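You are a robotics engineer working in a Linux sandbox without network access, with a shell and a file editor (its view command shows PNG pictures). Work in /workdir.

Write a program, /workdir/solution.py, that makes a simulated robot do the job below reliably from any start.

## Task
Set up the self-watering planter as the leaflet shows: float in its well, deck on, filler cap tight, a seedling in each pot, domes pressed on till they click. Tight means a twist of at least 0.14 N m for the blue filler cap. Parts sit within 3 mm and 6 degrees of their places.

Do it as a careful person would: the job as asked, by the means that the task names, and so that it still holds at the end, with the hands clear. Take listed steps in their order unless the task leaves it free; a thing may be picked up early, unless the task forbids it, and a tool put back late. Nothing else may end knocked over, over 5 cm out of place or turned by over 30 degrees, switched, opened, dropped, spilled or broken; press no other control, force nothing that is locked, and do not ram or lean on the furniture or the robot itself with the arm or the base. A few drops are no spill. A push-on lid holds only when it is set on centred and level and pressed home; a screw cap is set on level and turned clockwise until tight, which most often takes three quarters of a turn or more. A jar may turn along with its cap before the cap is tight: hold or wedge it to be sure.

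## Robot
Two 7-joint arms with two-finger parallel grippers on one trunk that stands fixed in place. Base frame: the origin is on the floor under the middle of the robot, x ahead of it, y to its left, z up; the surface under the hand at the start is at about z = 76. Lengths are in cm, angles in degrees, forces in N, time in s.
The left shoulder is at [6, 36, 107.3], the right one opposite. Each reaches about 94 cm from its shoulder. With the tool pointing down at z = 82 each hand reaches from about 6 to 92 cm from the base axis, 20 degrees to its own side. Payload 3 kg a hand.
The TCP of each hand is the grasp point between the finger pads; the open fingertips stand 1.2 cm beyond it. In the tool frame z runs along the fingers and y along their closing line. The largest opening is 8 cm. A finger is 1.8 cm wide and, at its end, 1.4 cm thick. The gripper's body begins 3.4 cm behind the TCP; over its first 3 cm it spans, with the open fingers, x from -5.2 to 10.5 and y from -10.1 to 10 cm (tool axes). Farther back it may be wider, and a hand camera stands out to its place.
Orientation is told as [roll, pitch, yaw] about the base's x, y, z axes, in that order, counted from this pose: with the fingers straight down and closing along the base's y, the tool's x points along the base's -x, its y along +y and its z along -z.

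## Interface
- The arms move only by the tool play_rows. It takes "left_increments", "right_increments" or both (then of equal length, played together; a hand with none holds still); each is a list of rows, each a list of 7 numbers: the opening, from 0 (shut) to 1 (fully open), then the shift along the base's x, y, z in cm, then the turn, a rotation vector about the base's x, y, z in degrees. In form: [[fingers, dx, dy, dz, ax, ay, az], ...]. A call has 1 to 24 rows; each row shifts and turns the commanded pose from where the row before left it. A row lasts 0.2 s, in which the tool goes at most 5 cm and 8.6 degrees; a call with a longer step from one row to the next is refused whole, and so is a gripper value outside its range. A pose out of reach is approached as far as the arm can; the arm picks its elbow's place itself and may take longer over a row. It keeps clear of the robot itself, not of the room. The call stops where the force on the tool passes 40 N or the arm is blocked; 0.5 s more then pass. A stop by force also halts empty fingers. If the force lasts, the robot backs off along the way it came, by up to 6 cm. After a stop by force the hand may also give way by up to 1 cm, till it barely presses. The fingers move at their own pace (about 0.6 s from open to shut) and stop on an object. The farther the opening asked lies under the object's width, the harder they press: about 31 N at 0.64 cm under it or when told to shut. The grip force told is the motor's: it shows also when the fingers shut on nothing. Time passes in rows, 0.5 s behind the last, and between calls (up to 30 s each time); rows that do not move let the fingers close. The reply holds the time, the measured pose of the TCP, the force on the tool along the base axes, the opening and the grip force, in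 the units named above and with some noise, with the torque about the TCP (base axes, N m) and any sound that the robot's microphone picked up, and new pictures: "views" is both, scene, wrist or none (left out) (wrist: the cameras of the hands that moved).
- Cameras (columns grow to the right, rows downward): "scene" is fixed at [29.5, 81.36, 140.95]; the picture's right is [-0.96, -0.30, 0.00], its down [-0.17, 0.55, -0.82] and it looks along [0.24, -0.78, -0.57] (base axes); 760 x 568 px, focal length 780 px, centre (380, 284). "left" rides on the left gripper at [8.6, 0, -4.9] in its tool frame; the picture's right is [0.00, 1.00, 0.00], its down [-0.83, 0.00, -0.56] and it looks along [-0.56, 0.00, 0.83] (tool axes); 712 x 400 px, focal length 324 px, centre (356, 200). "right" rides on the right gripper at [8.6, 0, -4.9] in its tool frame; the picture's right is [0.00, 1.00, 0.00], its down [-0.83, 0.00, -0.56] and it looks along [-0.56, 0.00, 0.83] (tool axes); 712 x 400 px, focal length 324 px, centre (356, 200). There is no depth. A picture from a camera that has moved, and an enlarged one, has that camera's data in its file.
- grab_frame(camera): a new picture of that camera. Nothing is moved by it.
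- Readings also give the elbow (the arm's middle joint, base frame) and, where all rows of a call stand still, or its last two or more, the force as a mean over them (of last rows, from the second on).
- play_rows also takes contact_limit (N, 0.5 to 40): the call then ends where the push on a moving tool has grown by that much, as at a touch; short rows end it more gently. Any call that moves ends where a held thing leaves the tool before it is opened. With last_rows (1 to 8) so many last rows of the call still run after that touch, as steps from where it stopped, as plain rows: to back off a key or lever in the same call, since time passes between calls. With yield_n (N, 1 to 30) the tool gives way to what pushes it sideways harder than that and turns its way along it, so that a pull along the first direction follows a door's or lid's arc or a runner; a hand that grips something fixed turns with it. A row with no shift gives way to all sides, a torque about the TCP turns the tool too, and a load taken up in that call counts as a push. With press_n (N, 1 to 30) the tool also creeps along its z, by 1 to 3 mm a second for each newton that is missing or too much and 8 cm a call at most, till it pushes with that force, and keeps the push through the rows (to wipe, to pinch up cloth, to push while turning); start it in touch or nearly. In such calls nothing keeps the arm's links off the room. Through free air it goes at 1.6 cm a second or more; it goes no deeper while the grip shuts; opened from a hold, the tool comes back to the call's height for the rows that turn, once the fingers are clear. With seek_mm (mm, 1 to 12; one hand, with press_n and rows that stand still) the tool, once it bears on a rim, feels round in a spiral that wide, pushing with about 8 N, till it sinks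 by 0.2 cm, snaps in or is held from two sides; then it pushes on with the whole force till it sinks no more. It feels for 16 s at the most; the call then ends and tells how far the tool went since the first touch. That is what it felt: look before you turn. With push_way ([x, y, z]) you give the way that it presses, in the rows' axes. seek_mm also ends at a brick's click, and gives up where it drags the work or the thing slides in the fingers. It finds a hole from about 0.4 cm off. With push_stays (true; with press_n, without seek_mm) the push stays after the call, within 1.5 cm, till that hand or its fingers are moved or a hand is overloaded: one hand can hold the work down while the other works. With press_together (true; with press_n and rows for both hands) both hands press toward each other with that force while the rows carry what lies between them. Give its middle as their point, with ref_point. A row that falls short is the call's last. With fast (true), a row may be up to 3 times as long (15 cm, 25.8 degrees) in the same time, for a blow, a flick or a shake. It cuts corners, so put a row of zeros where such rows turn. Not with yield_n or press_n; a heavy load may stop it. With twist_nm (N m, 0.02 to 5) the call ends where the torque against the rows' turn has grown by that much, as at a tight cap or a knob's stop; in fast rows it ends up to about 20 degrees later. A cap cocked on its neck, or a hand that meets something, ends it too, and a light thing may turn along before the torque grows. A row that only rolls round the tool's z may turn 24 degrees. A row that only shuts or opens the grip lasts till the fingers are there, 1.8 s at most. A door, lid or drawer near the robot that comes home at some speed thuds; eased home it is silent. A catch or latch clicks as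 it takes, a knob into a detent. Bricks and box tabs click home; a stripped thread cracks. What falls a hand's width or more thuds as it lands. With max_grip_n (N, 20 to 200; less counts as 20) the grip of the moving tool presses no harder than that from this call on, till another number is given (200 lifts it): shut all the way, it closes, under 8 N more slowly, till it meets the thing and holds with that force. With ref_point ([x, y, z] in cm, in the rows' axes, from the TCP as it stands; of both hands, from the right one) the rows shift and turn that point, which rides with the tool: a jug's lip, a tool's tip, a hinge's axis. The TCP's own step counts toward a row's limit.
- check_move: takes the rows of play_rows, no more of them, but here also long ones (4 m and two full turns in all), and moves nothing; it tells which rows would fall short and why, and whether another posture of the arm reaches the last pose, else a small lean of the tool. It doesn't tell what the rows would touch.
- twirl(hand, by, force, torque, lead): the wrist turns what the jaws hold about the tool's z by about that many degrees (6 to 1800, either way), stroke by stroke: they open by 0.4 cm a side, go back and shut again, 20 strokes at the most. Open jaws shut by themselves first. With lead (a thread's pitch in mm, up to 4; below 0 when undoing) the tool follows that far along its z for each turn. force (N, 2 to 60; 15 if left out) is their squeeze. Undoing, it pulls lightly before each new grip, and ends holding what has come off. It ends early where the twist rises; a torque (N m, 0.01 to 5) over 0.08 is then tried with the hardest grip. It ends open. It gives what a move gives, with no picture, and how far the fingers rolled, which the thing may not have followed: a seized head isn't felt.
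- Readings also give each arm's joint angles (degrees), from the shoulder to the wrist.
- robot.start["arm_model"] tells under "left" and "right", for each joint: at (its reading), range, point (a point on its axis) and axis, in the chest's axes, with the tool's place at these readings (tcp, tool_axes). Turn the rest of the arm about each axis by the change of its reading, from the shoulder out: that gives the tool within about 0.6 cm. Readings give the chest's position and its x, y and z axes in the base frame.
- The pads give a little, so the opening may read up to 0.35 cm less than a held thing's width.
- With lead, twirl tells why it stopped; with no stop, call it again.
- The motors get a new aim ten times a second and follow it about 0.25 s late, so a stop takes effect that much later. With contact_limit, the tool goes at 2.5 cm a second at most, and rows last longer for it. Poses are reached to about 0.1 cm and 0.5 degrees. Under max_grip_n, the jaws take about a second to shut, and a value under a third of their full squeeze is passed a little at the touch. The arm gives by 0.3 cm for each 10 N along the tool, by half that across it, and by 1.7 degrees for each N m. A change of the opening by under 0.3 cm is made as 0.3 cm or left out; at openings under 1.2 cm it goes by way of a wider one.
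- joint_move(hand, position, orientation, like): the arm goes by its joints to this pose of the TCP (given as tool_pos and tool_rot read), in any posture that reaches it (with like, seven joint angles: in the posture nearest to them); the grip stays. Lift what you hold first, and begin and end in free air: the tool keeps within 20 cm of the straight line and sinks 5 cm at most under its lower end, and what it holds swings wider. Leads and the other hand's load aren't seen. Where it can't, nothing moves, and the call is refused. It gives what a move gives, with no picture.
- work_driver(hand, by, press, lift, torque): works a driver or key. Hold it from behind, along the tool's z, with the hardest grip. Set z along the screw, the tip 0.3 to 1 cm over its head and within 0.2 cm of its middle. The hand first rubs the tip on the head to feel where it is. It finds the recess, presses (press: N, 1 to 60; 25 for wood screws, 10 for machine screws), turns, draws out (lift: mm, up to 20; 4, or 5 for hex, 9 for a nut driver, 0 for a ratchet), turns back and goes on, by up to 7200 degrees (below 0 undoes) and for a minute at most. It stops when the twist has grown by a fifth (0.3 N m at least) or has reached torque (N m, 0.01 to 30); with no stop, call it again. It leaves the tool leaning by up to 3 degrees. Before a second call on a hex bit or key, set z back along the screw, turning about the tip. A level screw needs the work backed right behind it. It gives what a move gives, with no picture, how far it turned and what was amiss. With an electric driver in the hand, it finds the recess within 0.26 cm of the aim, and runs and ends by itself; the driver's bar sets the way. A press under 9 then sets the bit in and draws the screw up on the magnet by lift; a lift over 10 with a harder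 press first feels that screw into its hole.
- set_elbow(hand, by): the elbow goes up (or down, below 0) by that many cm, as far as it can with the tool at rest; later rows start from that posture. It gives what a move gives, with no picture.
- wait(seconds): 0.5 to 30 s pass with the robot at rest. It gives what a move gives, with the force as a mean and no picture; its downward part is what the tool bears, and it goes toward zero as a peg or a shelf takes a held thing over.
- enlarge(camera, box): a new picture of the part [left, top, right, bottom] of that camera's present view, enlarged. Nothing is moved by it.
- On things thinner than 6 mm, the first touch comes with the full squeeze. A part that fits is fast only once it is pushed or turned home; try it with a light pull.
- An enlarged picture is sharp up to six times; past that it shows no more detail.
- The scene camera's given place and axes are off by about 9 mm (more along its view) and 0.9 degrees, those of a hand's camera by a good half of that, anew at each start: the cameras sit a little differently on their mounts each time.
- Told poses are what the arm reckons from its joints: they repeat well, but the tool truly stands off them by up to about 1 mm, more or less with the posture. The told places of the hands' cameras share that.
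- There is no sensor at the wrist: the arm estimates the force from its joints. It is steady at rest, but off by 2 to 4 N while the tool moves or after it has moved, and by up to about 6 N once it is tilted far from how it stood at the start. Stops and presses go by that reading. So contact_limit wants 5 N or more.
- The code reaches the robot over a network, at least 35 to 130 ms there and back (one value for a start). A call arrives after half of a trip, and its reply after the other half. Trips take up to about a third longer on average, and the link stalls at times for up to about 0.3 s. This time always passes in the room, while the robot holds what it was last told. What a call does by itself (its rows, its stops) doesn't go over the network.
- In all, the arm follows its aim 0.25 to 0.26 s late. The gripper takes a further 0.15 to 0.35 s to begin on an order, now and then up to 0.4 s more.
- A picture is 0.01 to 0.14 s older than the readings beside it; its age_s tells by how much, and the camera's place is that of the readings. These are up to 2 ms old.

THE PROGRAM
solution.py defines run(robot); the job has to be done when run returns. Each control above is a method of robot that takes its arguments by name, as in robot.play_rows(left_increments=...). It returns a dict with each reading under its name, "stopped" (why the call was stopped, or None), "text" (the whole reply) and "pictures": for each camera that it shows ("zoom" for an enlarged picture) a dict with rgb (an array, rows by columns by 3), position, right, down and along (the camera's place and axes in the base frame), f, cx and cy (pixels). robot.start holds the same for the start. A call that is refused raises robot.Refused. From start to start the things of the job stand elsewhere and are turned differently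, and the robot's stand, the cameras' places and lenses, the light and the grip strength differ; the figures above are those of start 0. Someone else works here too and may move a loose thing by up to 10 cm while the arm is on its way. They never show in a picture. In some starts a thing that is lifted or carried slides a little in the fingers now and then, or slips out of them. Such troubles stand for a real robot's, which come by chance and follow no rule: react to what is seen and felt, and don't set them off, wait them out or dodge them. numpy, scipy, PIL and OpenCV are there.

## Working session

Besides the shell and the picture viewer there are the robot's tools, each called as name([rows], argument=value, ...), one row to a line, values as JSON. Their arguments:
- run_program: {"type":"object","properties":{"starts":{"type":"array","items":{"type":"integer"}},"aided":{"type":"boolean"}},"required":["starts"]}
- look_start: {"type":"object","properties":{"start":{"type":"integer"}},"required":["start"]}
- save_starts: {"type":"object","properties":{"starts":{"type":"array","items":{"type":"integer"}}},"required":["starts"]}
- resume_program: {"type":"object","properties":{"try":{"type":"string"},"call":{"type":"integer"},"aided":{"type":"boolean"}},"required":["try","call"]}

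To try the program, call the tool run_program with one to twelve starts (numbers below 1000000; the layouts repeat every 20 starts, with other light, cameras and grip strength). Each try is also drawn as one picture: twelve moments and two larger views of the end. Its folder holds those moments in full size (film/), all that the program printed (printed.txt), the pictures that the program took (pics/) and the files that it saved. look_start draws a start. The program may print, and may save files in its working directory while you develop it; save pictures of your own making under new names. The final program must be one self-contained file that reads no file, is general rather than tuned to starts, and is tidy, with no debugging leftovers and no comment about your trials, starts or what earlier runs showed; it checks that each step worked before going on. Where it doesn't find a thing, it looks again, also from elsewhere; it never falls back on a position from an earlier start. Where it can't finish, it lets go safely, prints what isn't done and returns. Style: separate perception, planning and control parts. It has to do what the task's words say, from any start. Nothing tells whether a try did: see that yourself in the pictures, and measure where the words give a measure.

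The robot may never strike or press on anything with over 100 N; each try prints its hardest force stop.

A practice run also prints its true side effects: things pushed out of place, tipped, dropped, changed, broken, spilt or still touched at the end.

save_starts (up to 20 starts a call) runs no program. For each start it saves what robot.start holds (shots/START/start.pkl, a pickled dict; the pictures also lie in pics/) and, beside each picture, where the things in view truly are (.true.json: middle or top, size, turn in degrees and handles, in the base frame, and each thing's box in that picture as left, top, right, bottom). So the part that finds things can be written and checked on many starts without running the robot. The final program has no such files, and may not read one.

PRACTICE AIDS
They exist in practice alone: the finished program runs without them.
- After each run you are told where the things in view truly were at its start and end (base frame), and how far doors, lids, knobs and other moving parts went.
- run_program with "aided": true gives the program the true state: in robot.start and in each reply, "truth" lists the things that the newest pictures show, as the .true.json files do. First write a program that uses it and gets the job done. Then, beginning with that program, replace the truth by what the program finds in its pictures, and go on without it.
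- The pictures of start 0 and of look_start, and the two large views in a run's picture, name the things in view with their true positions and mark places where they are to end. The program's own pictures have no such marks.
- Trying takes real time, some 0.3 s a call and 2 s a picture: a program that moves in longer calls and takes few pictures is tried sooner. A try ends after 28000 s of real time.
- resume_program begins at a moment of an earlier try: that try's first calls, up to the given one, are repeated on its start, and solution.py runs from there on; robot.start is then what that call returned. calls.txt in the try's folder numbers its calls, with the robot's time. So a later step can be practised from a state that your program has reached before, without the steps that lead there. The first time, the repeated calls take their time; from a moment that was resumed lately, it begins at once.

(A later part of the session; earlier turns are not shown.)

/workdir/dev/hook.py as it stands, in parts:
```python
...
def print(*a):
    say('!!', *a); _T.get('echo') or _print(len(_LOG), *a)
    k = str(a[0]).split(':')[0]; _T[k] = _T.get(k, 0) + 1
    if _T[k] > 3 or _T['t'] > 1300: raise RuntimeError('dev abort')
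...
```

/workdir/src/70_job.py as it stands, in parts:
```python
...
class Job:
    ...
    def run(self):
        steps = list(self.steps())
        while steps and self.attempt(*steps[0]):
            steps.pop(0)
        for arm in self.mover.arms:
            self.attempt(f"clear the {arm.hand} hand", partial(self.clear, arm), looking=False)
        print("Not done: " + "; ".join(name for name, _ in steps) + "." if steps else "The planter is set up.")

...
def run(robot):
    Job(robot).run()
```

```bash
cd /workdir; ls runs | grep 017; ls runs/017_start1 runs/017_start0 2>&1 | head -30; cut -c1-230 runs/017_start9/trace.txt
```

```text
017_start0
017_start1
017_start15
017_start16
017_start2
017_start4
017_start8
017_start9
runs/017_start0:
calls.txt
film
film.png
log.pkl
pics
printed.txt
solution.py
trace.txt
wall.pkl

runs/017_start1:
pics
printed.txt
solution.py
    0 0 == find the parts
   68 62   large [('work board', [61.6, -0.1, 76.4], 0.68, -90, 1), ('deck', [67.2, -0.0, 79.3], 0.59, -90, 0), ('trough', [49.8, -4.4, 79.9], 0.82, -140, 4), ('leaflet', [81.4, 20.5, 89.6], 0.77, -90, 1)]
   68 62   parts pot [([68.7, 26.2, 79.0], 0.86, 0), ([61.1, 29.2, 79.0], 0.85, 0), ([54.2, 26.2, 79.0], 0.84, 0)] doubt 0
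   68 62   parts seedling [([63.0, 20.2, 80.3], 0.83, 0), ([68.7, 19.0, 80.3], 0.81, 0), ([55.3, 20.0, 80.3], 0.8, 0)] doubt 0
   68 62   parts filler cap [([56.9, -18.8, 77.9], 0.88, 0)] doubt 0
   68 62   parts float [([77.8, -13.4, 78.8], 0.81, 0)] doubt 0
   68 62   parts dome [([76.7, -23.1, 78.3], 0.88, 0), ([52.5, -26.6, 79.5], 0.85, 0), ([66.4, -24.2, 79.4], 0.83, 0)] doubt 1
   68 62 == stand the trough firmly
   68 62 take right trough cost 2.3 [51.7 -6.9 82.4] y40 l[-0. -4.] -> [58.3 -1.4 82.3] y90 l[ 0. -0.] tilt 4>0
   88 66   refit trough 1 s0.71 m0.82 n2 [49.84 -4.37 79.83] t4  err[-0.06  0.03 -0.07] tilt 4.3/4 yaw0.3
   95 69   refit trough 1 s0.66 m0.81 n2 [49.69 -4.51 79.86] t4  err[-0.21 -0.11 -0.04] tilt 4.3/4 yaw0.3
   95 69   refit trough 2 s0.75 m0.87 n2 [49.84 -4.37 79.85] t4  err[-0.06  0.03 -0.05] tilt 4.3/4 yaw0.3
  112 79   held trough m0.61 slid [0.   0.   0.02] [-0.01 -0.04 -0.02]  err[-0.04 -0.01 -0.07] tilt 0.2/0 yaw-0.0
  120 83   lowered left 0.06 off [ 0.08 -0.05  0.06] F [-1.6  1.6 -5. ] op 0.91 dq 15
  124 86   refit trough 1 s0.67 m0.83 n2 [55.04 -1.51 79.96] t0  err[-0.06 -0.01 -0.04] tilt 0.1/0 yaw0.5
  124 86 == put the float in its well
  124 86 take right float cost 17.6 [ 77.8 -13.4  81.5] y75 l[-10.   3.] -> [ 55.2 -11.9  83.4] y30 l[-5.  9.] tilt 0>0
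  130 88    play_rows {} the right wrist leant on something, up to 7 N [78.23, -11.91, 90.27] [-2.0, 1.4, -0.3]
  130 90   refit float 1 s0.73 m0.69 n2 [ 77.85 -13.38  78.78] t0  err[-0.05  0.02 -0.02] tilt 0.0/0
  136 92    play_rows {'contact_limit': 8} the right wrist leant on something, up to 7 N [78.05, -12.66, 84.87] [0.7, 2.6, 1.0]
  136 93   refit float 1 s0.76 m0.73 n2 [ 77.85 -13.4   78.8 ] t0  err[-0.05  0.    0.  ] tilt 0.0/0
  136 93   refit float 2 s0.81 m0.77 n2 [ 77.85 -13.4   78.81] t0  err[-0.05  0.    0.01] tilt 0.0/0
  152 103   held float m0.63 slid [-0.01  0.01 -0.01] [-0.04  0.   -0.01]  err[-0.05 -0.03  0.01] tilt 0.2/0
  152 104   planter ['0.84', '0.84']  err[-0.07 -0.01 -0.03] tilt 0.1/0 yaw0.5
  152 104   base trough ['0.82'] [55.04 -1.51 79.97]  err[-0.06 -0.01 -0.03] tilt 0.1/0 yaw0.5
  164 108   lowered left 0.02 off [0.03 0.02 0.02] F [0.  0.7 0.9] op 0.74 dq 18
  168 111   planter ['0.84', '0.84']  err[-0.02 -0.01 -0.04] tilt 0.1/0 yaw0.4
  168 111   seen_in float True [(0.61, 0.55, [-0.01, -0.03, 0.0], 0.2), (0.64, 0.59, [0.03, -0.07, 0.51], 2.0)]
  168 111 == put the deck on
  168 111 take right deck cost 8.6 [67.2 -0.8 79.6] y0 l[-0. -0.] -> [55.1 -2.3 83.7] y0 l[-0.  0.] tilt 0>0
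  174 115   refit deck 1 s0.77 m0.82 n2 [67.21 -0.04 79.32] t0  err[-0.09 -0.04  0.02] tilt 0.1/0 yaw0.0
  179 118   refit deck 1 s0.80 m0.87 n2 [67.23  0.   79.34] t0  err[-0.07  0.    0.04] tilt 0.1/0 yaw0.1
  179 118   refit deck 2 s0.83 m0.87 n2 [67.22 -0.01 79.33] t0  err[-0.08 -0.01  0.03] tilt 0.1/0 yaw0.0
  196 128   held deck m0.81 slid [-0.06  0.03 -0.04] [-0.18 -0.03  0.3 ]  err[-0.11 -0.02 -0.03] tilt 0.3/0 yaw-0.3
  196 129   planter ['0.84', '0.84']  err[-0.05 -0.03 -0.03] tilt 0.1/0 yaw0.4
  196 129   base trough ['0.81'] [55.06 -1.53 79.97]  err[-0.04 -0.03 -0.03] tilt 0.1/0 yaw0.4
  205 133    play_rows {'contact_limit': 6.0} stopped in row 14 (right hand): the force on the tool changed by as much as was asked [55.08, -2.37, 84.16] [-0.8, 1.3, 0.3]
  211 135    play_rows {'press_n': 8, 'seek_mm': 3, 'push_way': [-0.0008785475430366452, -0.0017929647822173156, -0.9999980067137648]} the right tool went since the first touch: [-0.04, 0.11, -0.52] / stopped in row 6 (right hand)
  213 136   lowered left -0.00 off [ 0.    0.09 -0.  ] F [-0.1  1.5  1.1] op 2.11 dq 10
  217 139   planter ['0.84', '0.84']  err[-0.03 -0.02 -0.03] tilt 0.1/0 yaw0.4
  217 139   seen_in deck True [(0.79, 0.84, [0.0, -0.02, 0.01], 0.3), (0.79, 0.84, [0.0, -0.02, 0.02], 0.4)]
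  217 139 == screw the filler cap tight
  217 139 take right filler cap cost 8.8 [ 56.9 -18.9  78.8] y105 l[10.  3.] -> [ 55.2 -12.   85.7] y105 l[10.  3.] tilt 0>0
  227 144   refit filler cap 1 s0.78 m0.75 n2 [ 56.94 -18.83  77.83] t0  err[-0.06 -0.03  0.03] tilt 0.0/0
  233 147   refit filler cap 1 s0.77 m0.73 n2 [ 56.97 -18.88  77.86] t0  err[-0.03 -0.08  0.06] tilt 0.0/0
  233 147   refit filler cap 2 s0.85 m0.83 n2 [ 56.96 -18.85  77.85] t0  err[-0.04 -0.05  0.05] tilt 0.0/0
  253 158   held filler cap m0.59 slid [ 0.12  0.   -0.12] [ 0.01 -0.04 -0.  ]  err[-0.31 -0.08  0.06] tilt 0.2/0
  253 159   planter ['0.88', '0.88']  err[-0.03 -0.01 -0.04] tilt 0.1/0 yaw0.3
  253 159   base deck ['0.84'] [55.05 -1.52 83.42]  err[-0.05 -0.02  0.02] tilt 0.1/0 yaw0.2
  261 163    play_rows {'contact_limit': 6.0} stopped in row 7 (right hand): the force on the tool changed by as much as was asked [55.14, -11.86, 86.22] [0.5, 0.6, 0.7]
  268 165    play_rows {'press_n': 8, 'seek_mm': 3, 'push_way': [-0.0004348076150104755, -0.0008522146812777779, -0.9999995423361306]} the right tool went since the first touch: [-0.31, 0.0, -0.58] / stopped in row 6 (right hand):
  270 166   lowered left 0.07 off [-0.3   0.08  0.07] F [-0.4  1.8 -0.3] op 3.17 dq 14
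  274 169   planter ['0.89', '0.89']  err[-0.13  0.03 -0.03] tilt 0.0/0 yaw0.2
  274 169   seen_in filler cap True [(0.75, 0.72, [-0.01, -0.02, -0.03], 0.2), (0.75, 0.71, [-0.03, 0.02, -0.09], 1.2)]
  290 177    play_rows {'contact_limit': 6.0} stopped in row 10 (left hand): the force on the tool changed by as much as was asked [54.95, 10.71, 84.08] [0.4, -0.1, -0.6]
  296 182   refit filler cap 1 s0.73 m0.68 n2 [ 54.99 -11.84  84.61] t0  err[-0.11 -0.04  0.01] tilt 0.0/0
  302 185   refit filler cap 1 s0.75 m0.72 n2 [ 55.   -11.83  84.61] t0  err[-0.1  -0.03  0.01] tilt 0.0/0
  302 185   refit filler cap 2 s0.82 m0.79 n2 [ 55.   -11.83  84.61] t0  err[-0.1  -0.03  0.01] tilt 0.1/0
  340 191    twirl {'hand': 'right', 'by': 360, 'force': 25, 'torque': 0.25, 'lead': 3} fingers rolled: 360.0 / strokes: 4 [54.97, -11.94, 85.0] [0.0, 0.3, 0.2]
  370 192    twirl {'hand': 'right', 'by': 360, 'force': 25, 'torque': 0.25, 'lead': 3} fingers rolled: 360.0 / strokes: 4 [54.99, -11.95, 84.82] [0.1, 1.5, 0.0]
  382 193    twirl {'hand': 'right', 'by': 360, 'force': 25, 'torque': 0.25, 'lead': 3} fingers rolled: 1.0 / strokes: 2 / stopped: the twist at the wrist rose to the torque asked for [54.96, -11.98, 84.8] [-0.4, 1.0, 1.1]
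  388 197   planter ['0.83', '0.83']  err[-0.01 -0.06 -0.05] tilt 0.0/0 yaw-0.0
  388 197   seen_in filler cap True [(0.74, 0.7, [0.02, -0.05, -0.62], 0.1), (0.74, 0.71, [0.03, -0.09, -0.63], 0.2)]
  388 197 == put pot 1 in
  388 197 take left pot cost 2.9 [61.1 29.2 81.5] y60 l[0. 0.] -> [55.1  7.2 84.3] y60 l[-0. -0.] tilt 0>0
  401 203   refit pot 1 s0.81 m0.82 n2 [61.21 29.17 79.04] t0  err[-0.09 -0.03 -0.06] tilt 0.0/0
  407 206   refit pot 1 s0.82 m0.83 n2 [61.21 29.17 79.06] t0  err[-0.09 -0.03 -0.04] tilt 0.0/0
  407 206   refit pot 2 s0.85 m0.87 n2 [61.2  29.16 79.06] t0  err[-0.1  -0.04 -0.04] tilt 0.0/0
  419 213    play_rows {} stopped in row 5 (left hand): the held thing left the tool; the commanded pose is now the measured one [61.18, 29.11, 84.53] [0.1, 0.4, -2.1]
  421 214 !! To put pot 1 in: the pot slipped out of the fingers.
  434 223   seen_in pot False [(0.13, 0.16, [0.02, 0.13, 0.06], 0.4), (0.15, 0.2, [0.34, 0.37, 0.07], 4.3)]
  434 223   seen_in pot False [(0.11, 0.13, [-0.02, 0.02, 0.04], 0.1), (0.16, 0.21, [0.04, 0.19, 0.06], 2.6)]
  434 223   seen_in pot False [(0.11, 0.13, [-0.02, -0.02, -0.03], 0.1), (0.19, 0.27, [-0.27, 0.44, 0.12], 6.0)]
  434 223   parts pot [([68.7, 26.2, 79.0], 0.86, 0), ([54.2, 26.2, 79.0], 0.84, 0), ([61.2, 29.1, 79.0], 0.84, 0)] doubt 0
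  434 223 take left pot cost 2.9 [61.2 29.1 81.5] y60 l[-0.  0.] -> [55.1  7.2 84.3] y60 l[-0. -0.] tilt 0>0
  441 227   refit pot 1 s0.81 m0.82 n2 [61.16 29.1  79.06] t0  err[-0.04  0.   -0.04] tilt 0.0/0
  447 230   refit pot 1 s0.82 m0.83 n2 [61.18 29.13 79.06] t0  err[-0.02  0.03 -0.04] tilt 0.0/0
  447 230   refit pot 2 s0.85 m0.87 n2 [61.17 29.12 79.06] t0  err[-0.03  0.02 -0.04] tilt 0.0/0
  464 240   held pot m0.73 slid [-0.03  0.02 -0.01] [-0.01  0.04  0.  ]  err[-0.01 -0.05 -0.01] tilt 0.3/0
  464 241   planter ['0.84', '0.84']  err[-0.07 -0.07 -0.03] tilt 0.0/0 yaw-0.1
  464 241   base deck ['0.79'] [55.05 -1.58 83.43]  err[-0.05 -0.08  0.03] tilt 0.0/0 yaw-0.1
  475 245   lowered left 0.05 off [-0.   -0.06  0.05] F [ 0.3  0.3 -0.1] op 4.51 dq 3
  480 248   planter ['0.84', '0.84']  err[-0.07 -0.04 -0.03] tilt 0.1/0 yaw-0.0
  480 248   seen_in pot True [(0.8, 0.8, [0.05, 0.01, -0.0], 0.0), (0.8, 0.8, [0.1, 0.02, -0.0], 0.3)]
  480 248 == put pot 2 in
  480 248 take left pot cost 4.6 [54.2 26.2 81.5] y-45 l[-0.  0.] -> [55.   0.9 84.4] y-89 l[-0.  0.] tilt 0>0
  486 252   refit pot 1 s0.78 m0.80 n2 [54.29 26.16 79.08] t0  err[-0.11 -0.04 -0.02] tilt 0.0/0
  492 255   refit pot 1 s0.79 m0.80 n2 [54.3  26.18 79.08] t0  err[-0.1  -0.02 -0.02] tilt 0.0/0
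  492 255   refit pot 2 s0.83 m0.84 n2 [54.29 26.17 79.08] t0  err[-0.11 -0.03 -0.02] tilt 0.0/0
  510 265   held pot m0.78 slid [-0.    0.05 -0.04] [0.06 0.03 0.  ]  err[-0.04 -0.07  0.03] tilt 0.2/0
  510 266   planter ['0.83', '0.83']  err[-0.05 -0.15 -0.04] tilt 0.1/0 yaw0.0
  510 266   base deck ['0.81'] [55.03 -1.56 83.43]  err[-0.07 -0.06  0.03] tilt 0.1/0 yaw-0.0
  522 271   lowered left 0.12 off [0.02 0.06 0.12] F [0.5 0.2 0.7] op 4.58 dq 6
  526 274   planter ['0.85', '0.85']  err[-0.06 -0.17 -0.04] tilt 0.1/0 yaw0.0
  526 274   seen_in pot True [(0.77, 0.8, [-0.07, 0.01, -0.0], 0.2), (0.77, 0.8, [-0.12, -0.01, 0.0], 0.3)]
  526 274 == put pot 3 in
  526 274 take left pot cost 7.1 [68.7 26.2 81.5] y0 l[-0.  0.] -> [55.1 -5.7 84.4] y-45 l[0. 0.] tilt 0>0
  531 278   refit pot 1 s0.80 m0.80 n2 [68.7  26.15 79.05] t0  err[-0.1  -0.05 -0.05] tilt 0.0/0
  537 281   refit pot 1 s0.82 m0.82 n2 [68.73 26.18 79.06] t0  err[-0.07 -0.02 -0.04] tilt 0.0/0
  537 281   refit pot 2 s0.84 m0.85 n2 [68.71 26.16 79.07] t0  err[-0.09 -0.04 -0.03] tilt 0.0/0
  555 291   held pot m0.73 slid [-0.04 -0.03 -0.03] [0.09 0.05 0.  ]  err[-0.05 -0.03  0.  ] tilt 0.2/0
  555 292   planter ['0.82', '0.82']  err[-0.06 -0.03 -0.03] tilt 0.2/0 yaw-0.0
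  555 292   base deck ['0.76'] [55.02 -1.56 83.44]  err[-0.08 -0.06  0.04] tilt 0.2/0 yaw-0.0
  566 296   lowered left 0.02 off [ 0.03 -0.01  0.02] F [-0.9  0.6 -0.6] op 4.63 dq 5
  570 299   planter ['0.81', '0.81']  err[-0.05  0.   -0.03] tilt 0.2/0 yaw-0.1
  570 299   seen_in pot True [(0.76, 0.8, [0.09, -0.01, 0.01], 0.1), (0.77, 0.81, [0.17, -0.03, 0.01], 0.4)]
  570 299 == put seedling 1 in
  570 299 take left seedling cost 5.0 [68.7 19.  81.9] y-0 l[ 0. -0.] -> [55.1  7.3 85.2] y-30 l[-0.  0.] tilt 0>0
  578 303   refit seedling 1 s0.71 m0.72 n9 [68.76 18.96 80.29] t0  err[-0.04 -0.04 -0.11] tilt 0.0/0
  583 306   refit seedling 1 s0.74 m0.73 n2 [68.75 18.99 80.32] t0  err[-0.05 -0.01 -0.08] tilt 0.0/0
  583 306   refit seedling 2 s0.79 m0.79 n2 [68.75 18.97 80.33] t0  err[-0.05 -0.03 -0.07] tilt 0.0/0
  598 316   held seedling m0.72 slid [-0.03  0.01  0.  ] [-0.01 -0.05 -0.  ]  err[ 0.05  0.02 -0.04] tilt 0.3/0
  598 317   planter ['0.75', '0.75']  err[-0.08 -0.13 -0.03] tilt 0.2/0 yaw-0.0
  598 317   base pot ['0.83'] [55.03  7.16 81.86]  err[-0.07 -0.04 -0.04] tilt 0.2/0
  611 322   lowered left -0.01 off [-0.02 -0.04 -0.01] F [-0.2  1.   1.2] op 3.22 dq 3
  616 325   planter ['0.74', '0.74']  err[-0.08 -0.13 -0.02] tilt 0.2/0 yaw-0.0
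  616 325   seen_in seedling True [(0.53, 0.54, [0.02, -0.04, -0.0], 0.2), (0.47, 0.49, [0.33, -0.51, 0.33], 4.5)]
  616 325 == put seedling 2 in
  616 325 take left seedling cost 6.4 [63.  20.2 82. ] y0 l[-0. -0.] -> [55.   0.8 85.3] y45 l[-0.  0.] tilt 0>0
  622 329   refit seedling 1 s0.71 m0.72 n9 [63.06 20.16 80.32] t0  err[-0.04 -0.04 -0.08] tilt 0.0/0
  628 332   refit seedling 1 s0.70 m0.72 n9 [63.07 20.2  80.32] t0  err[-0.03 -0.   -0.08] tilt 0.0/0
  628 332   refit seedling 2 s0.76 m0.78 n2 [63.06 20.18 80.32] t0  err[-0.04 -0.02 -0.08] tilt 0.0/0
  644 342   held seedling m0.70 slid [-0.01 -0.01 -0.1 ] [ 0.   -0.04 -0.  ]  err[-0.03 -0.11 -0.  ] tilt 0.4/0
  644 343   planter ['0.75', '0.75']  err[-0.06 -0.16 -0.03] tilt 0.2/0 yaw0.0
  644 343   base pot ['0.82'] [55.06  0.85 81.87]  err[-0.04 -0.05 -0.03] tilt 0.2/0
  657 348   lowered left 0.02 off [-0.03  0.04  0.02] F [-1.2  0.7  1.7] op 3.19 dq 6
  661 351   planter ['0.77', '0.77']  err[-0.07 -0.14 -0.03] tilt 0.3/0 yaw0.0
  661 351   seen_in seedling True [(0.51, 0.53, [-0.08, -0.01, -0.02], 0.2), (0.53, 0.55, [-0.26, -0.12, 0.03], 1.2)]
  661 351 == put seedling 3 in
  661 351 take left seedling cost 6.8 [55.3 20.  82. ] y30 l[0. 0.] -> [55.1 -5.6 85.3] y-15 l[-0.  0.] tilt 0>0
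  667 355   refit seedling 1 s0.67 m0.69 n9 [55.46 20.   80.3 ] t0  err[-0.04  0.   -0.1 ] tilt 0.0/0
  673 358   refit seedling 1 s0.71 m0.73 n9 [55.45 20.03 80.32] t0  err[-0.05  0.03 -0.08] tilt 0.0/0
  673 358   refit seedling 2 s0.75 m0.78 n2 [55.45 20.01 80.32] t0  err[-0.05  0.01 -0.08] tilt 0.0/0
  690 368   held seedling m0.68 slid [-0.03  0.01 -0.05] [-0.01 -0.04 -0.  ]  err[-0.01  0.07 -0.04] tilt 0.1/0
  690 369   planter ['0.77', '0.77']  err[-0.06 -0.11 -0.03] tilt 0.2/0 yaw0.0
  690 369   base pot ['0.82'] [55.03 -5.62 81.87]  err[-0.07 -0.02 -0.03] tilt 0.2/0
  703 374   lowered left -0.03 off [ 0.14 -0.01 -0.03] F [-0.6 -0.1 -0.3] op 3.14 dq 3
  707 377   planter ['0.80', '0.80']  err[-0.05 -0.1  -0.04] tilt 0.2/0 yaw0.0
  707 377   seen_in seedling True [(0.48, 0.5, [0.04, 0.05, -0.01], 0.1), (0.46, 0.5, [0.15, -0.07, 0.45], 5.9)]
  707 377 == press dome 1 on
  707 377 take right dome cost 6.1 [ 66.4 -24.2  79.7] y15 l[0. 0.] -> [55.1  7.2 86.7] y15 l[0. 0.] tilt 0>0
  718 383   refit dome 1 s0.81 m0.83 n2 [ 66.48 -24.22  79.41] t0  err[-0.12 -0.02  0.01] tilt 0.0/0
  724 386   refit dome 1 s0.76 m0.79 n2 [ 66.48 -24.21  79.46] t0  err[-0.12 -0.01  0.06] tilt 0.0/0
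  724 386   refit dome 2 s0.83 m0.85 n2 [ 66.48 -24.21  79.45] t0  err[-0.12 -0.01  0.05] tilt 0.0/0
  741 396   held dome m0.76 slid [-0.17  0.02  0.09] [ 0.   -0.06  0.  ]  err[ 0.12 -0.06 -0.12] tilt 0.5/0
  741 397   planter ['0.73', '0.73']  err[-0.08 -0.14 -0.02] tilt 0.3/0 yaw-0.1
  741 397   base pot ['0.76'] [55.05  7.14 81.89]  err[-0.05 -0.06 -0.01] tilt 0.3/0
  753 401   lowered left -0.06 off [-0.04  0.06 -0.06] F [-1.2  2.4  0.3] op 4.56 dq 28
  757 404   planter ['0.64', '0.64']  err[-0.19 -0.06 -0.  ] tilt 0.3/0 yaw0.3
  757 404   seen_in dome True [(0.59, 0.74, [0.01, -0.01, 0.0], 0.2), (0.59, 0.74, [0.01, -0.01, 0.02], 0.8)]
  766 410    play_rows {'contact_limit': 6.0} stopped in row 8 (right hand): the force on the tool changed by as much as was asked [54.92, 7.18, 89.93] [-0.4, 0.6, 1.1]
  772 413    play_rows {'press_n': 20} heard: snap [55.03, 7.27, 89.8] [-4.0, -2.9, 20.1]
  775 415 == press dome 2 on
  775 415 take right dome cost 9.6 [ 52.5 -26.5  79.8] y75 l[-19.   5.] -> [55.   0.9 86.7] y30 l[-10.  18.] tilt 0>0
  780 419   refit dome 1 s0.85 m0.86 n2 [ 52.58 -26.53  79.44] t0  err[-0.12 -0.03  0.04] tilt 0.0/0
  786 422   refit dome 1 s0.77 m0.76 n2 [ 52.6  -26.5   79.45] t0  err[-0.1  -0.    0.05] tilt 0.0/0
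  786 422   refit dome 2 s0.85 m0.84 n2 [ 52.59 -26.52  79.45] t0  err[-0.11 -0.02  0.05] tilt 0.0/0
  807 433   held dome m0.75 slid [-0.11  0.01  0.08] [ 0.02 -0.05  0.01]  err[ 0.07 -0.09 -0.15] tilt 0.3/0
  807 434   planter ['0.71', '0.70']  err[-0.05 -0.03 -0.04] tilt 0.2/0 yaw0.1
  807 434   base pot ['0.75'] [55.07  0.89 81.87]  err[-0.03 -0.01 -0.03] tilt 0.2/0
  819 438   lowered left -0.07 off [ 0.03  0.03 -0.07] F [-1.4  1.   1. ] op 4.75 dq 29
  823 441   planter ['0.69', '0.71']  err[-0.12 -0.09 -0.01] tilt 0.2/0 yaw0.4
  823 441   seen_in dome True [(0.79, 0.77, [-0.09, 0.02, 0.03], 0.3), (0.81, 0.8, [-0.15, 0.04, 0.07], 0.5)]
  834 447    play_rows {'contact_limit': 6.0} stopped in row 11 (right hand): the force on the tool changed by as much as was asked [55.11, 0.76, 89.92] [-1.3, 0.9, -0.1]
  837 449    play_rows {'press_n': 15} heard: snap [55.14, 0.78, 89.81] [-1.0, -1.0, 14.3]
  841 451 == press dome 3 on
  841 451 take right dome cost 11.8 [ 76.7 -23.2  78.7] y45 l[ 14. -14.] -> [55.1 -5.7 86.7] y120 l[17. 10.] tilt 0>0
  846 455   refit dome 1 s0.80 m0.82 n2 [ 76.75 -23.11  78.29] t0  err[-0.05 -0.01 -0.01] tilt 0.0/0
  851 458   refit dome 1 s0.73 m0.78 n2 [ 76.75 -23.06  78.31] t0  err[-0.05  0.04  0.01] tilt 0.0/0
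  851 458   refit dome 2 s0.81 m0.83 n2 [ 76.75 -23.09  78.3 ] t0  err[-0.05  0.01  0.  ] tilt 0.0/0
  867 468   held dome m0.71 slid [-0.1  -0.02  0.1 ] [-0.02 -0.03  0.01]  err[-0.02  0.09 -0.04] tilt 0.2/0
  867 469   planter ['0.70', '0.70']  err[-0.12 -0.13 -0.03] tilt 0.2/0 yaw0.3
  867 469   base pot ['0.74'] [55.01 -5.63 81.87]  err[-0.09 -0.03 -0.03] tilt 0.2/0
  880 473   lowered left 0.01 off [ 0.06 -0.01  0.01] F [1.  1.4 3.7] op 4.54 dq 6
  884 476   planter ['0.63', '0.63']  err[-0.07 -0.11 -0.04] tilt 0.2/0 yaw0.0
  884 476   seen_in dome True [(0.75, 0.73, [0.0, 0.01, 0.02], 0.1), (0.75, 0.74, [0.01, 0.01, 0.04], 0.2)]
  894 482    play_rows {'contact_limit': 6.0} stopped in row 10 (right hand): the force on the tool changed by as much as was asked [55.12, -5.57, 89.91] [-0.3, 1.9, 0.9]
  900 485    play_rows {'press_n': 20} heard: snap [55.13, -5.54, 89.79] [-3.5, -0.4, 19.3]
  904 487 == clear the left hand
  904 487 == clear the right hand
  908 489 !! The planter is set up.
```

View /workdir/runs/017_start9/film.png

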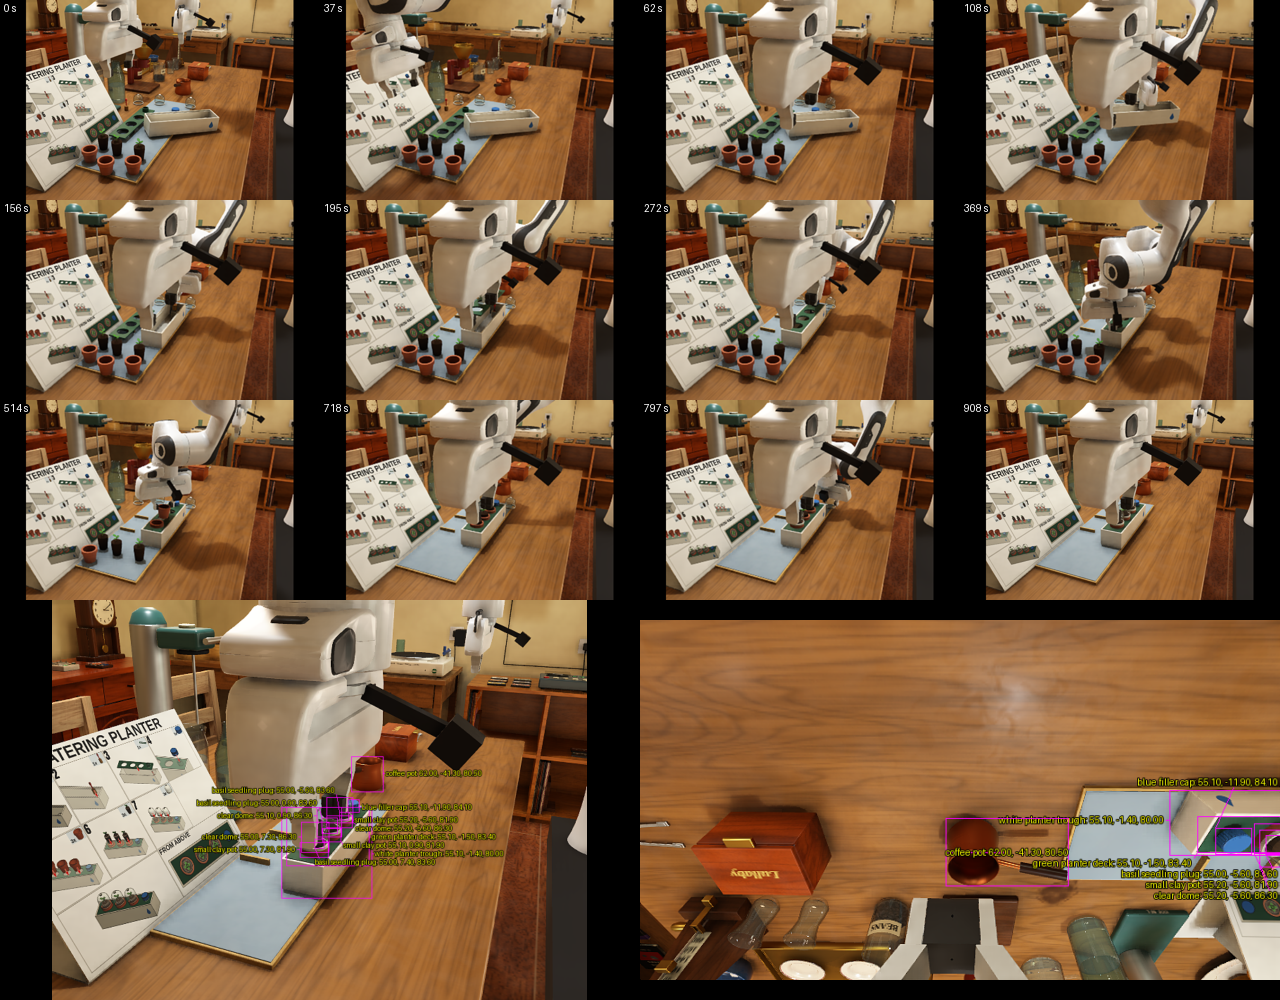

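```bash
cd /workdir && for s in 1 2 4 16; do echo "-- $s"; ls runs/017_start$s/pics | wc -l; ls runs/017_start$s/pics | tail -1; cat runs/017_start$s/printed.txt; done; cat > dev/brief.sh <<'E'
#!/bin/bash
# brief trace: troubles, stops, plans
for r in "$@"; do echo "#### $r"; grep -E '!!|take |leant|REFUSED|Traceback|stopped in row|unwound|found again|parts |False|twirl|heard|fell|short' /workdir/runs/$r/trace.txt | grep -v "changed by as much" | sed -e "s/'push_way': \[[^]]*\]//" -e "s/{'hand': '[a-z]*', 'by': 360, 'force': 25, 'torque': 0.25, 'lead': 3}//" | cut -c1-${W:-170}; done
E
chmod +x dev/brief.sh; dev/brief.sh 017_start0 017_start8 | grep -v " parts "
```

```text
-- 1
54
071_right.png
-- 2
54
071_right.png
-- 4
54
071_right.png
-- 16
54
071_right.png
#### 017_start0
   64 62 take right float cost 17.5 [ 70.9 -14.2  81.5] y15 l[  3. -10.] -> [51.3 -5.4 83.4] y105 l[10.  3.] tilt 0>0
  128 87 take left deck cost 10.9 [62.2  4.3 79.6] y0 l[0. 0.] -> [51.3  4.2 83.8] y0 l[0. 0.] tilt 0>0
  136 90   unwound right [ -1. -40. -18. 152. -12.  66. -10.]
  174 115 take right filler cap cost 12.2 [ 70.7 -23.   77.6] y60 l[ 9. -5.] -> [51.3 -5.4 85.7] y60 l[ 9. -5.] tilt 0>0
  223 141    play_rows {'press_n': 8, 'seek_mm': 3, } the right tool went since the first touch: [-0.38, -0.43, 0.05] / stopped in row 6 (right hand): it sank and bears a
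  295 167    twirl  fingers rolled: 360.0 / strokes: 4 [51.02, -5.82, 84.8] [-0.2, 1.0, -1.3]
  326 168    twirl  fingers rolled: 360.0 / strokes: 4 [50.99, -5.85, 84.65] [0.2, 1.0, -0.3]
  340 169    twirl  fingers rolled: 2.0 / strokes: 2 / stopped: the twist at the wrist rose to the torque asked for [51.03, -5.83, 84.72] [0.2, 0.7, 0.2]
  344 172 take left pot cost 2.7 [55.4 33.3 81.5] y-30 l[ 0. -0.] -> [51.3 13.4 84.4] y-31 l[0. 0.] tilt 0>0
  391 199 take left pot cost 3.1 [48.  32.8 81.6] y-30 l[0. 0.] -> [51.2  7.1 84.4] y-75 l[0. 0.] tilt 0>0
  435 225 take left pot cost 7.2 [63.7 31.3 81.5] y15 l[0. 0.] -> [51.1  0.6 84.4] y60 l[0. 0.] tilt 0>0
  477 250 take left seedling cost 4.9 [62.3 25.3 82. ] y-0 l[ 0. -0.] -> [51.2 13.5 85.3] y30 l[0. 0.] tilt 0>0
  523 276 take left seedling cost 6.0 [56.5 24.1 82. ] y15 l[ 0. -0.] -> [51.1  7.  85.3] y60 l[ 0. -0.] tilt 0>0
  566 302 take left seedling cost 6.5 [48.1 22.6 82. ] y-45 l[ 0. -0.] -> [51.   0.7 85.3] y-0 l[ 0. -0.] tilt 0>0
  612 328 take right dome cost 7.8 [ 49.3 -21.1  79.7] y60 l[-9.  5.] -> [51.2 13.5 86.7] y60 l[-8.  5.] tilt 0>0
  679 364    play_rows {'press_n': 20} heard: snap [51.16, 13.52, 89.84] [-3.6, -4.5, 20.2]
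  682 366 take right dome cost 8.5 [ 56.1 -14.   79.8] y75 l[10. -3.] -> [51.1  7.  86.7] y135 l[7. 7.] tilt 0>0
  740 400    play_rows {'press_n': 20} heard: snap [51.21, 7.18, 89.84] [-3.2, -2.8, 19.7]
  743 402 take right dome cost 11.1 [ 63.5 -12.9  79.7] y15 l[  3. -10.] -> [51.   0.7 86.7] y75 l[10. -3.] tilt 0>0
  799 436    play_rows {'press_n': 20} heard: snap [51.18, 0.79, 89.85] [-2.4, -3.2, 19.8]
  806 440 !! The planter is set up.
#### 017_start8
   62 62 take right float cost 12.9 [80.4 -8.7 81.5] y15 l[  5. -19.] -> [61.4 -1.1 83.4] y105 l[19.  5.] tilt 0>0
  137 87 take left deck cost 10.4 [72.3  9.2 79.6] y0 l[-0. -0.] -> [61.2  9.2 83.7] y0 l[ 0. -0.] tilt 0>0
  151 91   unwound right [ -3. -39. -16. 152. -11.  67. -11.]
  189 116 take right filler cap cost 5.7 [68.9 -6.6 78.8] y-75 l[10.  3.] -> [61.3 -0.5 85.7] y-75 l[10.  3.] tilt 0>0
  303 169    twirl  fingers rolled: 360.0 / strokes: 4 [61.25, -0.52, 85.11] [0.6, 1.2, -1.1]
  341 170    twirl  fingers rolled: 318.0 / strokes: 5 / stopped: the twist at the wrist rose to the torque asked for [61.27, -0.51, 84.78] [1.5, 1.8, -1.8]
  346 174 take left pot cost 2.5 [54.8 40.7 80.5] y0 l[-0.  0.] -> [61.3 18.7 84.4] y0 l[-0. -0.] tilt 0>0
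  394 202 take left pot cost 3.0 [63.  37.8 81.6] y-60 l[-0.  0.] -> [61.3 12.3 84.4] y-105 l[ 0. -0.] tilt 0>0
  438 228 take left pot cost 6.4 [73.7 36.2 81.6] y0 l[-0.  0.] -> [61.3  5.8 84.4] y45 l[ 0. -0.] tilt 0>0
  480 254 take left seedling cost 4.9 [73.7 29.  82. ] y-0 l[ 0. -0.] -> [61.1 18.6 85.3] y30 l[ 0. -0.] tilt 0>0
  525 280 take left seedling cost 6.0 [66.5 29.  82. ] y15 l[ 0. -0.] -> [61.2 12.2 85.3] y60 l[ 0. -0.] tilt 0>0
  568 306 take left seedling cost 6.7 [58.6 26.7 82.1] y-60 l[0. 0.] -> [61.2  5.8 85.3] y-15 l[ 0. -0.] tilt 0>0
  612 332 take left dome cost 8.0 [ 59.2 -16.2  79.8] y-30 l[-5. -9.] -> [61.1 18.6 86.7] y-30 l[-5. -9.] tilt 0>0
  671 366    play_rows {'press_n': 20} heard: snap [61.32, 18.56, 89.81] [-4.7, 2.8, 20.2]
  674 368 take right dome cost 9.9 [ 66.5 -16.2  79.8] y45 l[-14.  14.] -> [61.3 12.2 86.7] y-0 l[ 0. 20.] tilt 0>0
  739 404    play_rows {'press_n': 20} heard: snap [61.23, 12.4, 89.79] [-5.5, -2.8, 18.9]
  742 406 take right dome cost 17.1 [ 81.4 -15.   78.7] y15 l[-0.  0.] -> [61.1  5.8 86.7] y60 l[ 0. -1.] tilt 0>1
  798 440    play_rows {'press_n': 20} heard: snap [61.25, 5.88, 89.8] [-4.3, -2.7, 19.8]
  805 444 !! The planter is set up.
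```

```bash
cd /workdir && dev/brief.sh 017_start15 | head -70
```

```text
#### 017_start15
   81 62   parts pot [([56.9, 17.2, 79.0], 0.84, 0), ([66.5, 16.2, 79.0], 0.84, 0), ([73.7, 16.2, 79.0], 0.84, 0)] doubt 0
   81 62   parts seedling [([73.8, 9.0, 80.3], 0.82, 0), ([66.5, 9.0, 80.3], 0.76, 0), ([51.3, 5.8, 77.7], 0.59, 84)] doubt 0
   81 62   parts filler cap [([80.4, -23.5, 76.7], 0.86, 0)] doubt 0
   81 62   parts float [([81.6, -29.2, 78.8], 0.72, 0)] doubt 2
   81 62   parts dome [([64.1, -37.7, 79.4], 0.85, 0), ([49.4, -30.7, 78.3], 0.83, 150), ([78.9, -34.5, 78.5], 0.69, 3)] doubt 0
   81 62 take right float cost 14.1 [ 81.5 -29.2  81.5] y0 l[ -0. -20.] -> [ 61.3 -20.5  83.4] y90 l[20.  0.] tilt 0>0
  148 87 take right deck cost 11.0 [ 72.3 -10.8  79.6] y0 l[-0. -0.] -> [ 61.3 -10.8  83.7] y0 l[-0. -0.] tilt 0>0
  187 112 take right filler cap cost 13.8 [ 80.3 -23.6  77.6] y30 l[ 5. -9.] -> [ 61.3 -20.4  85.7] y30 l[ 5. -9.] tilt 0>0
  231 136    play_rows {'press_n': 8, 'seek_mm': 3, } the right tool went since the first touch: [0.02, -0.15, -0.11] / stopped in row 6 (right hand): it sank and bears a
  304 162    twirl  fingers rolled: 360.0 / strokes: 4 [61.36, -20.45, 85.13] [0.7, -1.3, -1.3]
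  336 163    twirl  fingers rolled: 360.0 / strokes: 4 [61.33, -20.61, 84.93] [0.3, -0.9, -0.8]
  350 164    twirl  fingers rolled: 2.0 / strokes: 2 / stopped: the twist at the wrist rose to the torque asked for [61.39, -20.59, 84.93] [-0.4, -0.9, 0.5]
  355 168 take left pot cost 3.1 [56.9 17.2 81.5] y0 l[-0.  0.] -> [61.4 -1.4 84.4] y0 l[-0.  0.] tilt 0>0
  403 195 take left pot cost 4.7 [66.5 16.2 81.5] y-45 l[-0.  0.] -> [61.4 -7.7 84.4] y0 l[-0. -0.] tilt 0>0
  449 221 take left pot cost 7.5 [73.7 16.2 81.5] y0 l[-0.  0.] -> [ 61.3 -14.1  84.4] y45 l[-0. -0.] tilt 0>0
  493 247 take left seedling cost 5.5 [73.8  9.  81.9] y-0 l[ 0. -0.] -> [61.2 -1.2 85.3] y-30 l[-0. -0.] tilt 0>0
  537 273 take left seedling cost 6.9 [66.5  9.  82. ] y15 l[0. 0.] -> [61.2 -7.7 85.3] y60 l[-0. -0.] tilt 0>0
  580 299 take right seedling cost 16.0 [49.9  5.9 78.1] y-1 l[ -1. -24.] -> [48.8 -2.3 80.8] y-60 l[52. 30.] tilt 84>0
  629 326 take right seedling cost 6.3 [48.8 -2.2 81. ] y0 l[-0.  0.] -> [ 61.2 -14.1  85.3] y105 l[-0. -0.] tilt 0>0
  676 353 take right dome cost 10.5 [ 78.8 -34.5  78.8] y-20 l[ -8. -22.] -> [61.2 -1.3 86.7] y-20 l[ -7. -19.] tilt 3>0
  737 387    play_rows {'press_n': 20} heard: snap [61.46, -1.19, 89.87] [-2.4, -5.3, 19.6]
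  740 389 take right dome cost 10.6 [ 64.1 -37.6  79.8] y-75 l[-10.  -3.] -> [61.2 -7.6 86.7] y-15 l[ -3. -10.] tilt 0>0
  800 423    play_rows {'press_n': 20} heard: snap [61.33, -7.64, 89.85] [-3.1, -4.1, 19.2]
  803 425 take right dome cost 20.0 [ 49.8 -30.6  79.5] y-13 l[-12. -19.] -> [ 53.5 -43.2  78.2] y189 l[-74. 117.] tilt 150>89
  843 449 take right dome cost 12.5 [ 52.3 -43.9  78.7] y50 l[ 15. -13.] -> [ 48.6 -24.2  78.2] y-59 l[154. -16.] tilt 90>89
  889 477 take right dome cost 5.0 [ 48.4 -23.5  78.6] y50 l[-0.  0.] -> [ 49.1 -24.2  78.2] y-4 l[150.  -5.] tilt 90>89
  926 501 take right dome cost 4.8 [ 49.3 -24.   78.6] y1 l[ 0. -0.] -> [ 49.1 -24.2  78.2] y-4 l[150.  -5.] tilt 90>89
  960 525 !! To press dome 3 on: no dome can be grasped.
  960 525 take right dome cost 4.8 [ 49.2 -24.2  78.6] y-1 l[-0. -0.] -> [ 49.1 -24.2  78.2] y-4 l[150.  -5.] tilt 90>89
  995 549 take right dome cost 4.8 [ 49.2 -24.1  78.6] y-0 l[0. 0.] -> [ 49.1 -24.2  78.2] y-4 l[150.  -4.] tilt 90>89
 1029 573 take right dome cost 4.8 [ 49.3 -24.1  78.6] y-0 l[-0. -0.] -> [ 49.1 -24.2  78.2] y-4 l[150.  -5.] tilt 90>89
 1063 597 take right dome cost 4.8 [ 49.3 -24.2  78.6] y-1 l[-0. -0.] -> [ 49.1 -24.2  78.2] y-4 l[150.  -5.] tilt 90>89
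 1097 621 !! To press dome 3 on: no dome can be grasped.
 1097 621 take right dome cost 4.8 [ 49.3 -24.1  78.6] y0 l[ 0. -0.] -> [ 49.1 -24.2  78.2] y-4 l[150.  -5.] tilt 90>89
 1131 645 take right dome cost 4.8 [ 49.2 -24.1  78.6] y-0 l[-0. -0.] -> [ 49.1 -24.2  78.2] y-4 l[150.  -5.] tilt 90>89
 1167 669 take right dome cost 4.8 [ 49.1 -24.   78.6] y1 l[ 0. -0.] -> [ 49.1 -24.2  78.2] y-4 l[150.  -5.] tilt 90>89
 1203 693 take right dome cost 4.8 [ 49.2 -24.   78.6] y-0 l[0. 0.] -> [ 49.1 -24.2  78.2] y-4 l[150.  -5.] tilt 90>89
 1238 717 !! To press dome 3 on: no dome can be grasped.
 1238 717 take right dome cost 4.8 [ 49.3 -24.   78.6] y1 l[ 0. -0.] -> [ 49.1 -24.2  78.2] y-4 l[150.  -4.] tilt 90>89
 1275 741 take right dome cost 4.8 [ 49.2 -24.   78.6] y0 l[ 0. -0.] -> [ 49.1 -24.2  78.2] y-4 l[150.  -4.] tilt 90>89
 1311 765 take right dome cost 4.8 [ 49.3 -24.   78.6] y1 l[ 0. -0.] -> [ 49.1 -24.2  78.2] y-4 l[150.  -5.] tilt 90>89
 1347 789 take right dome cost 4.8 [ 49.1 -24.2  78.6] y-0 l[-0. -0.] -> [ 49.1 -24.2  78.2] y-4 l[150.  -5.] tilt 90>89
 1383 813 !! To press dome 3 on: no dome can be grasped.
 1383 813 Traceback (most recent call last):
Traceback (most recent call last):
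```

```bash
cd /workdir && (dmesg 2>/dev/null | tail -5); cat /sys/fs/cgroup/memory.events /sys/fs/cgroup/memory.max /sys/fs/cgroup/memory.peak 2>/dev/null; free -m; cat dev/replay.py; cat dev/t10.py; cat dev/sub.py
```

```text
               total        used        free      shared  buff/cache   available
Mem:            3984         356        3613          13         237        3628
Swap:              0           0           0
"replay.py RUN [own] [calls...] : runs the program against a logged try; draws the last fit made after each given call"
import sys,glob,os,pickle
os.environ['OMP_NUM_THREADS']='1';os.environ['OPENBLAS_NUM_THREADS']='1'
RUN=glob.glob(f'/workdir/runs/{sys.argv[1]}*')[0];ARG=sys.argv[2:]
if 'own' in ARG: ARG.remove('own');exec(compile(open(RUN+'/solution.py').read(),'sol','exec'))
else:
    for _f in sorted(glob.glob('/workdir/src/[0-9]*.py'))+['/workdir/dev/hook.py']: exec(compile(open(_f).read(),_f,'exec'))
_s=open('/workdir/dev/lib.py').read();exec(_s[_s.index('def draw'):])
WANT=[int(a) for a in ARG if a.isdigit()];FITS={};STATE={}
class End(BaseException): pass
class Replay:
    class Refused(Exception): pass
    def __init__(s): s.start,s.log=pickle.load(open(RUN+'/log.pkl','rb'));s.i=0
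    def __getattr__(s,name):
        def call(**k):
            if s.i>=len(s.log) or (WANT and s.i>=max(WANT)): raise End
            while s.log[s.i][0]!=name or (name=='play_rows' and set(k)!=set(s.log[s.i][1])):
                if name=='check_move': return dict(text='every row is in reach')
                if name=='play_rows' and s.log[s.i][0]!='check_move' and not (s.log[s.i][0]=='play_rows' and len(s.log[s.i][1])==1): _LOG.append(None) if 0 else 0;return s.last
                s.i+=1;_LOG.append(('skip',))
                if s.i>=len(s.log): raise End
            r=s.log[s.i][2];s.i+=1
            if isinstance(r,str): raise s.Refused(r)
            if 'left_tool_pos' in r: s.last=r
            return {**r,'pictures':{c:{**p,'rgb':cv2.imdecode(p['rgb'],-1)} for c,p in r['pictures'].items()}}
        return call
def keep(r,s,b):
    if len(_LOG) in WANT: FITS.setdefault((len(_LOG),s.shape.name,id(s.views[-1]),len(s.views)),[]).append((r,s.views,[Thing(o.shape,o.pose) for o in s.others]))
after(Search,'fitted',keep)
after(Job,'__init__',lambda r,s,*a:STATE.update(job=s))
_T['echo']=True
if 'quiet' in ARG: _print=lambda *a:None
try: _run(Spy(Replay()))
except End: pass
import builtins;print=builtins.print
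def overlays():
    ims=[]
    for k,c in FITS.items():
        t,vs,oth=max(c,key=lambda c:c[0].score)
        if len(vs)==1 or 'all' in ARG:
            for v in vs[-2:]:
                im=draw(v,[t],oth);cv2.putText(im,f'{k[0]} {k[1]} s{t.score:.2f} m{t.match:.2f} t{t.pose.tilt:.0f}',(4,16),0,.55,(255,255,0),2);ims.append(im)
    return ims
if WANT and sys.argv[0].endswith('replay.py'): save(overlays(),2,1 if len(FITS)<7 else .8)
"planner offline on perceived layouts"
__name__='x';exec(open('/workdir/dev/t7.py').read().split("if sys.argv")[0])
class FakeRobot:
    def __init__(s,st): s.start=pickle.load(open(f'/workdir/shots/{st}/start.pkl','rb'))
def perceived(s):
    cams,V,th,sv,kn=cached(s);f=f'/workdir/dev/small{s}.pkl';shs=(POT,PLUG,CAP,FLOAT,DOME)
    if not os.path.exists(f):
        G=Ground(kn[:1]);out=[]
        for t in th:
            if t.shape.round:
                z=[v for v in V if v.aim is not None and v.tag not in('cal','survey','first') and norm(np.array(v.aim)-t.centre)<.3]
                r=Search(t.shape,z,G,kn[1:]).round_thing(t.centre);out.append((shs.index(t.shape),r.pose.p,r.pose.R))
        pickle.dump(out,open(f,'wb'))
    W=World();W.things=kn+[Thing(shs[i],Pose(p,R)) for i,p,R in pickle.load(open(f,'rb'))]
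    for v in sv: W.clutter.add(v,W.things)
    W.clutter.conclude(W.things);return W
def desc(pl):
    if not pl: return 'NONE'
    p=min(pl,key=lambda p:p.cost);c=[p.arm.kinematics.coordinates(t.p,t.R) for t in(p.thing.pose@p.grip,p.goal@p.grip)]
    return f"{p.arm.hand[0]}{p.cost:.0f}[y{c[0][6]:.0f} l{norm(c[0][3:6]):.0f}>y{c[1][6]:.0f} l{norm(c[1][3:6]):.0f}]"
if sys.argv[0].endswith('t10.py'):
 for s in map(int,sys.argv[1:]):
    W=perceived(s);r=FakeRobot(s);arms=[Arm(r,h) for h in HANDS];P=Planner(W);t0=time.time();out=[]
    tr=W.one(TROUGH)
    if not W.stands_firm(tr):
        g=P.firm_places(tr)[:1];out.append('TR %.1f %.0f '%g[0].off(tr.pose)+desc([p for a in arms for p in P.transfers(a,tr,g)]));tr.pose=g[0]
    W.fitted=[tr]
    for sh,n in((FLOAT,1),(DECK,1),(CAP,1),(POT,3),(PLUG,3),(DOME,3)):
      for i in range(n):
        seat=W.seats(sh)[i];goal=seat.pose
        pl=[p for t in W.loose(sh) for a in arms for p in P.transfers(a,t,[goal])]
        if pl: p=min(pl,key=lambda p:p.cost);t=p.thing;d=desc(pl)
        else: t=W.loose(sh)[0];d='NONE'
        if not pl or p.cost>16:
            d+=' up:'+desc([p for a in arms for p in P.transfers(a,t,P.rests(t))])
            if 'up:NONE' in d: d+=' lie:'+desc([p for a in arms for p in P.transfers(a,t,P.rests(t,True))])
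        out.append(sh.name[:2]+(f'({t.pose.tilt:.0f})' if t.pose.tilt>5 else '')+' '+d);t.pose=goal;W.fitted.append(t)
    print(s,*out,'%.0fs'%(time.time()-t0),sep=' | ',flush=True)
def sub(f,a,b):
    import glob
    f=glob.glob('/workdir/src/'+f+'*')[0] if not f.startswith('/') else f
    s=open(f).read();assert s.count(a)>=1,(f,a);open(f,'w').write(s.replace(a,b,1))
def between(f,a,b,new):
    import glob
    f=glob.glob('/workdir/src/'+f+'*')[0] if not f.startswith('/') else f
    s=open(f).read();i=s.index(a);j=s.index(b,i) if b else len(s);open(f,'w').write(s[:i]+new+s[j:])
```

```bash
cd /workdir
python - <<'E'
import subprocess,resource,time
t=time.time()
subprocess.run('python dev/replay.py 017_start9 quiet 66',shell=True)
print(resource.getrusage(resource.RUSAGE_CHILDREN).ru_maxrss/1e3,time.time()-t)
E
```

```text
860.98 19.54381251335144
```

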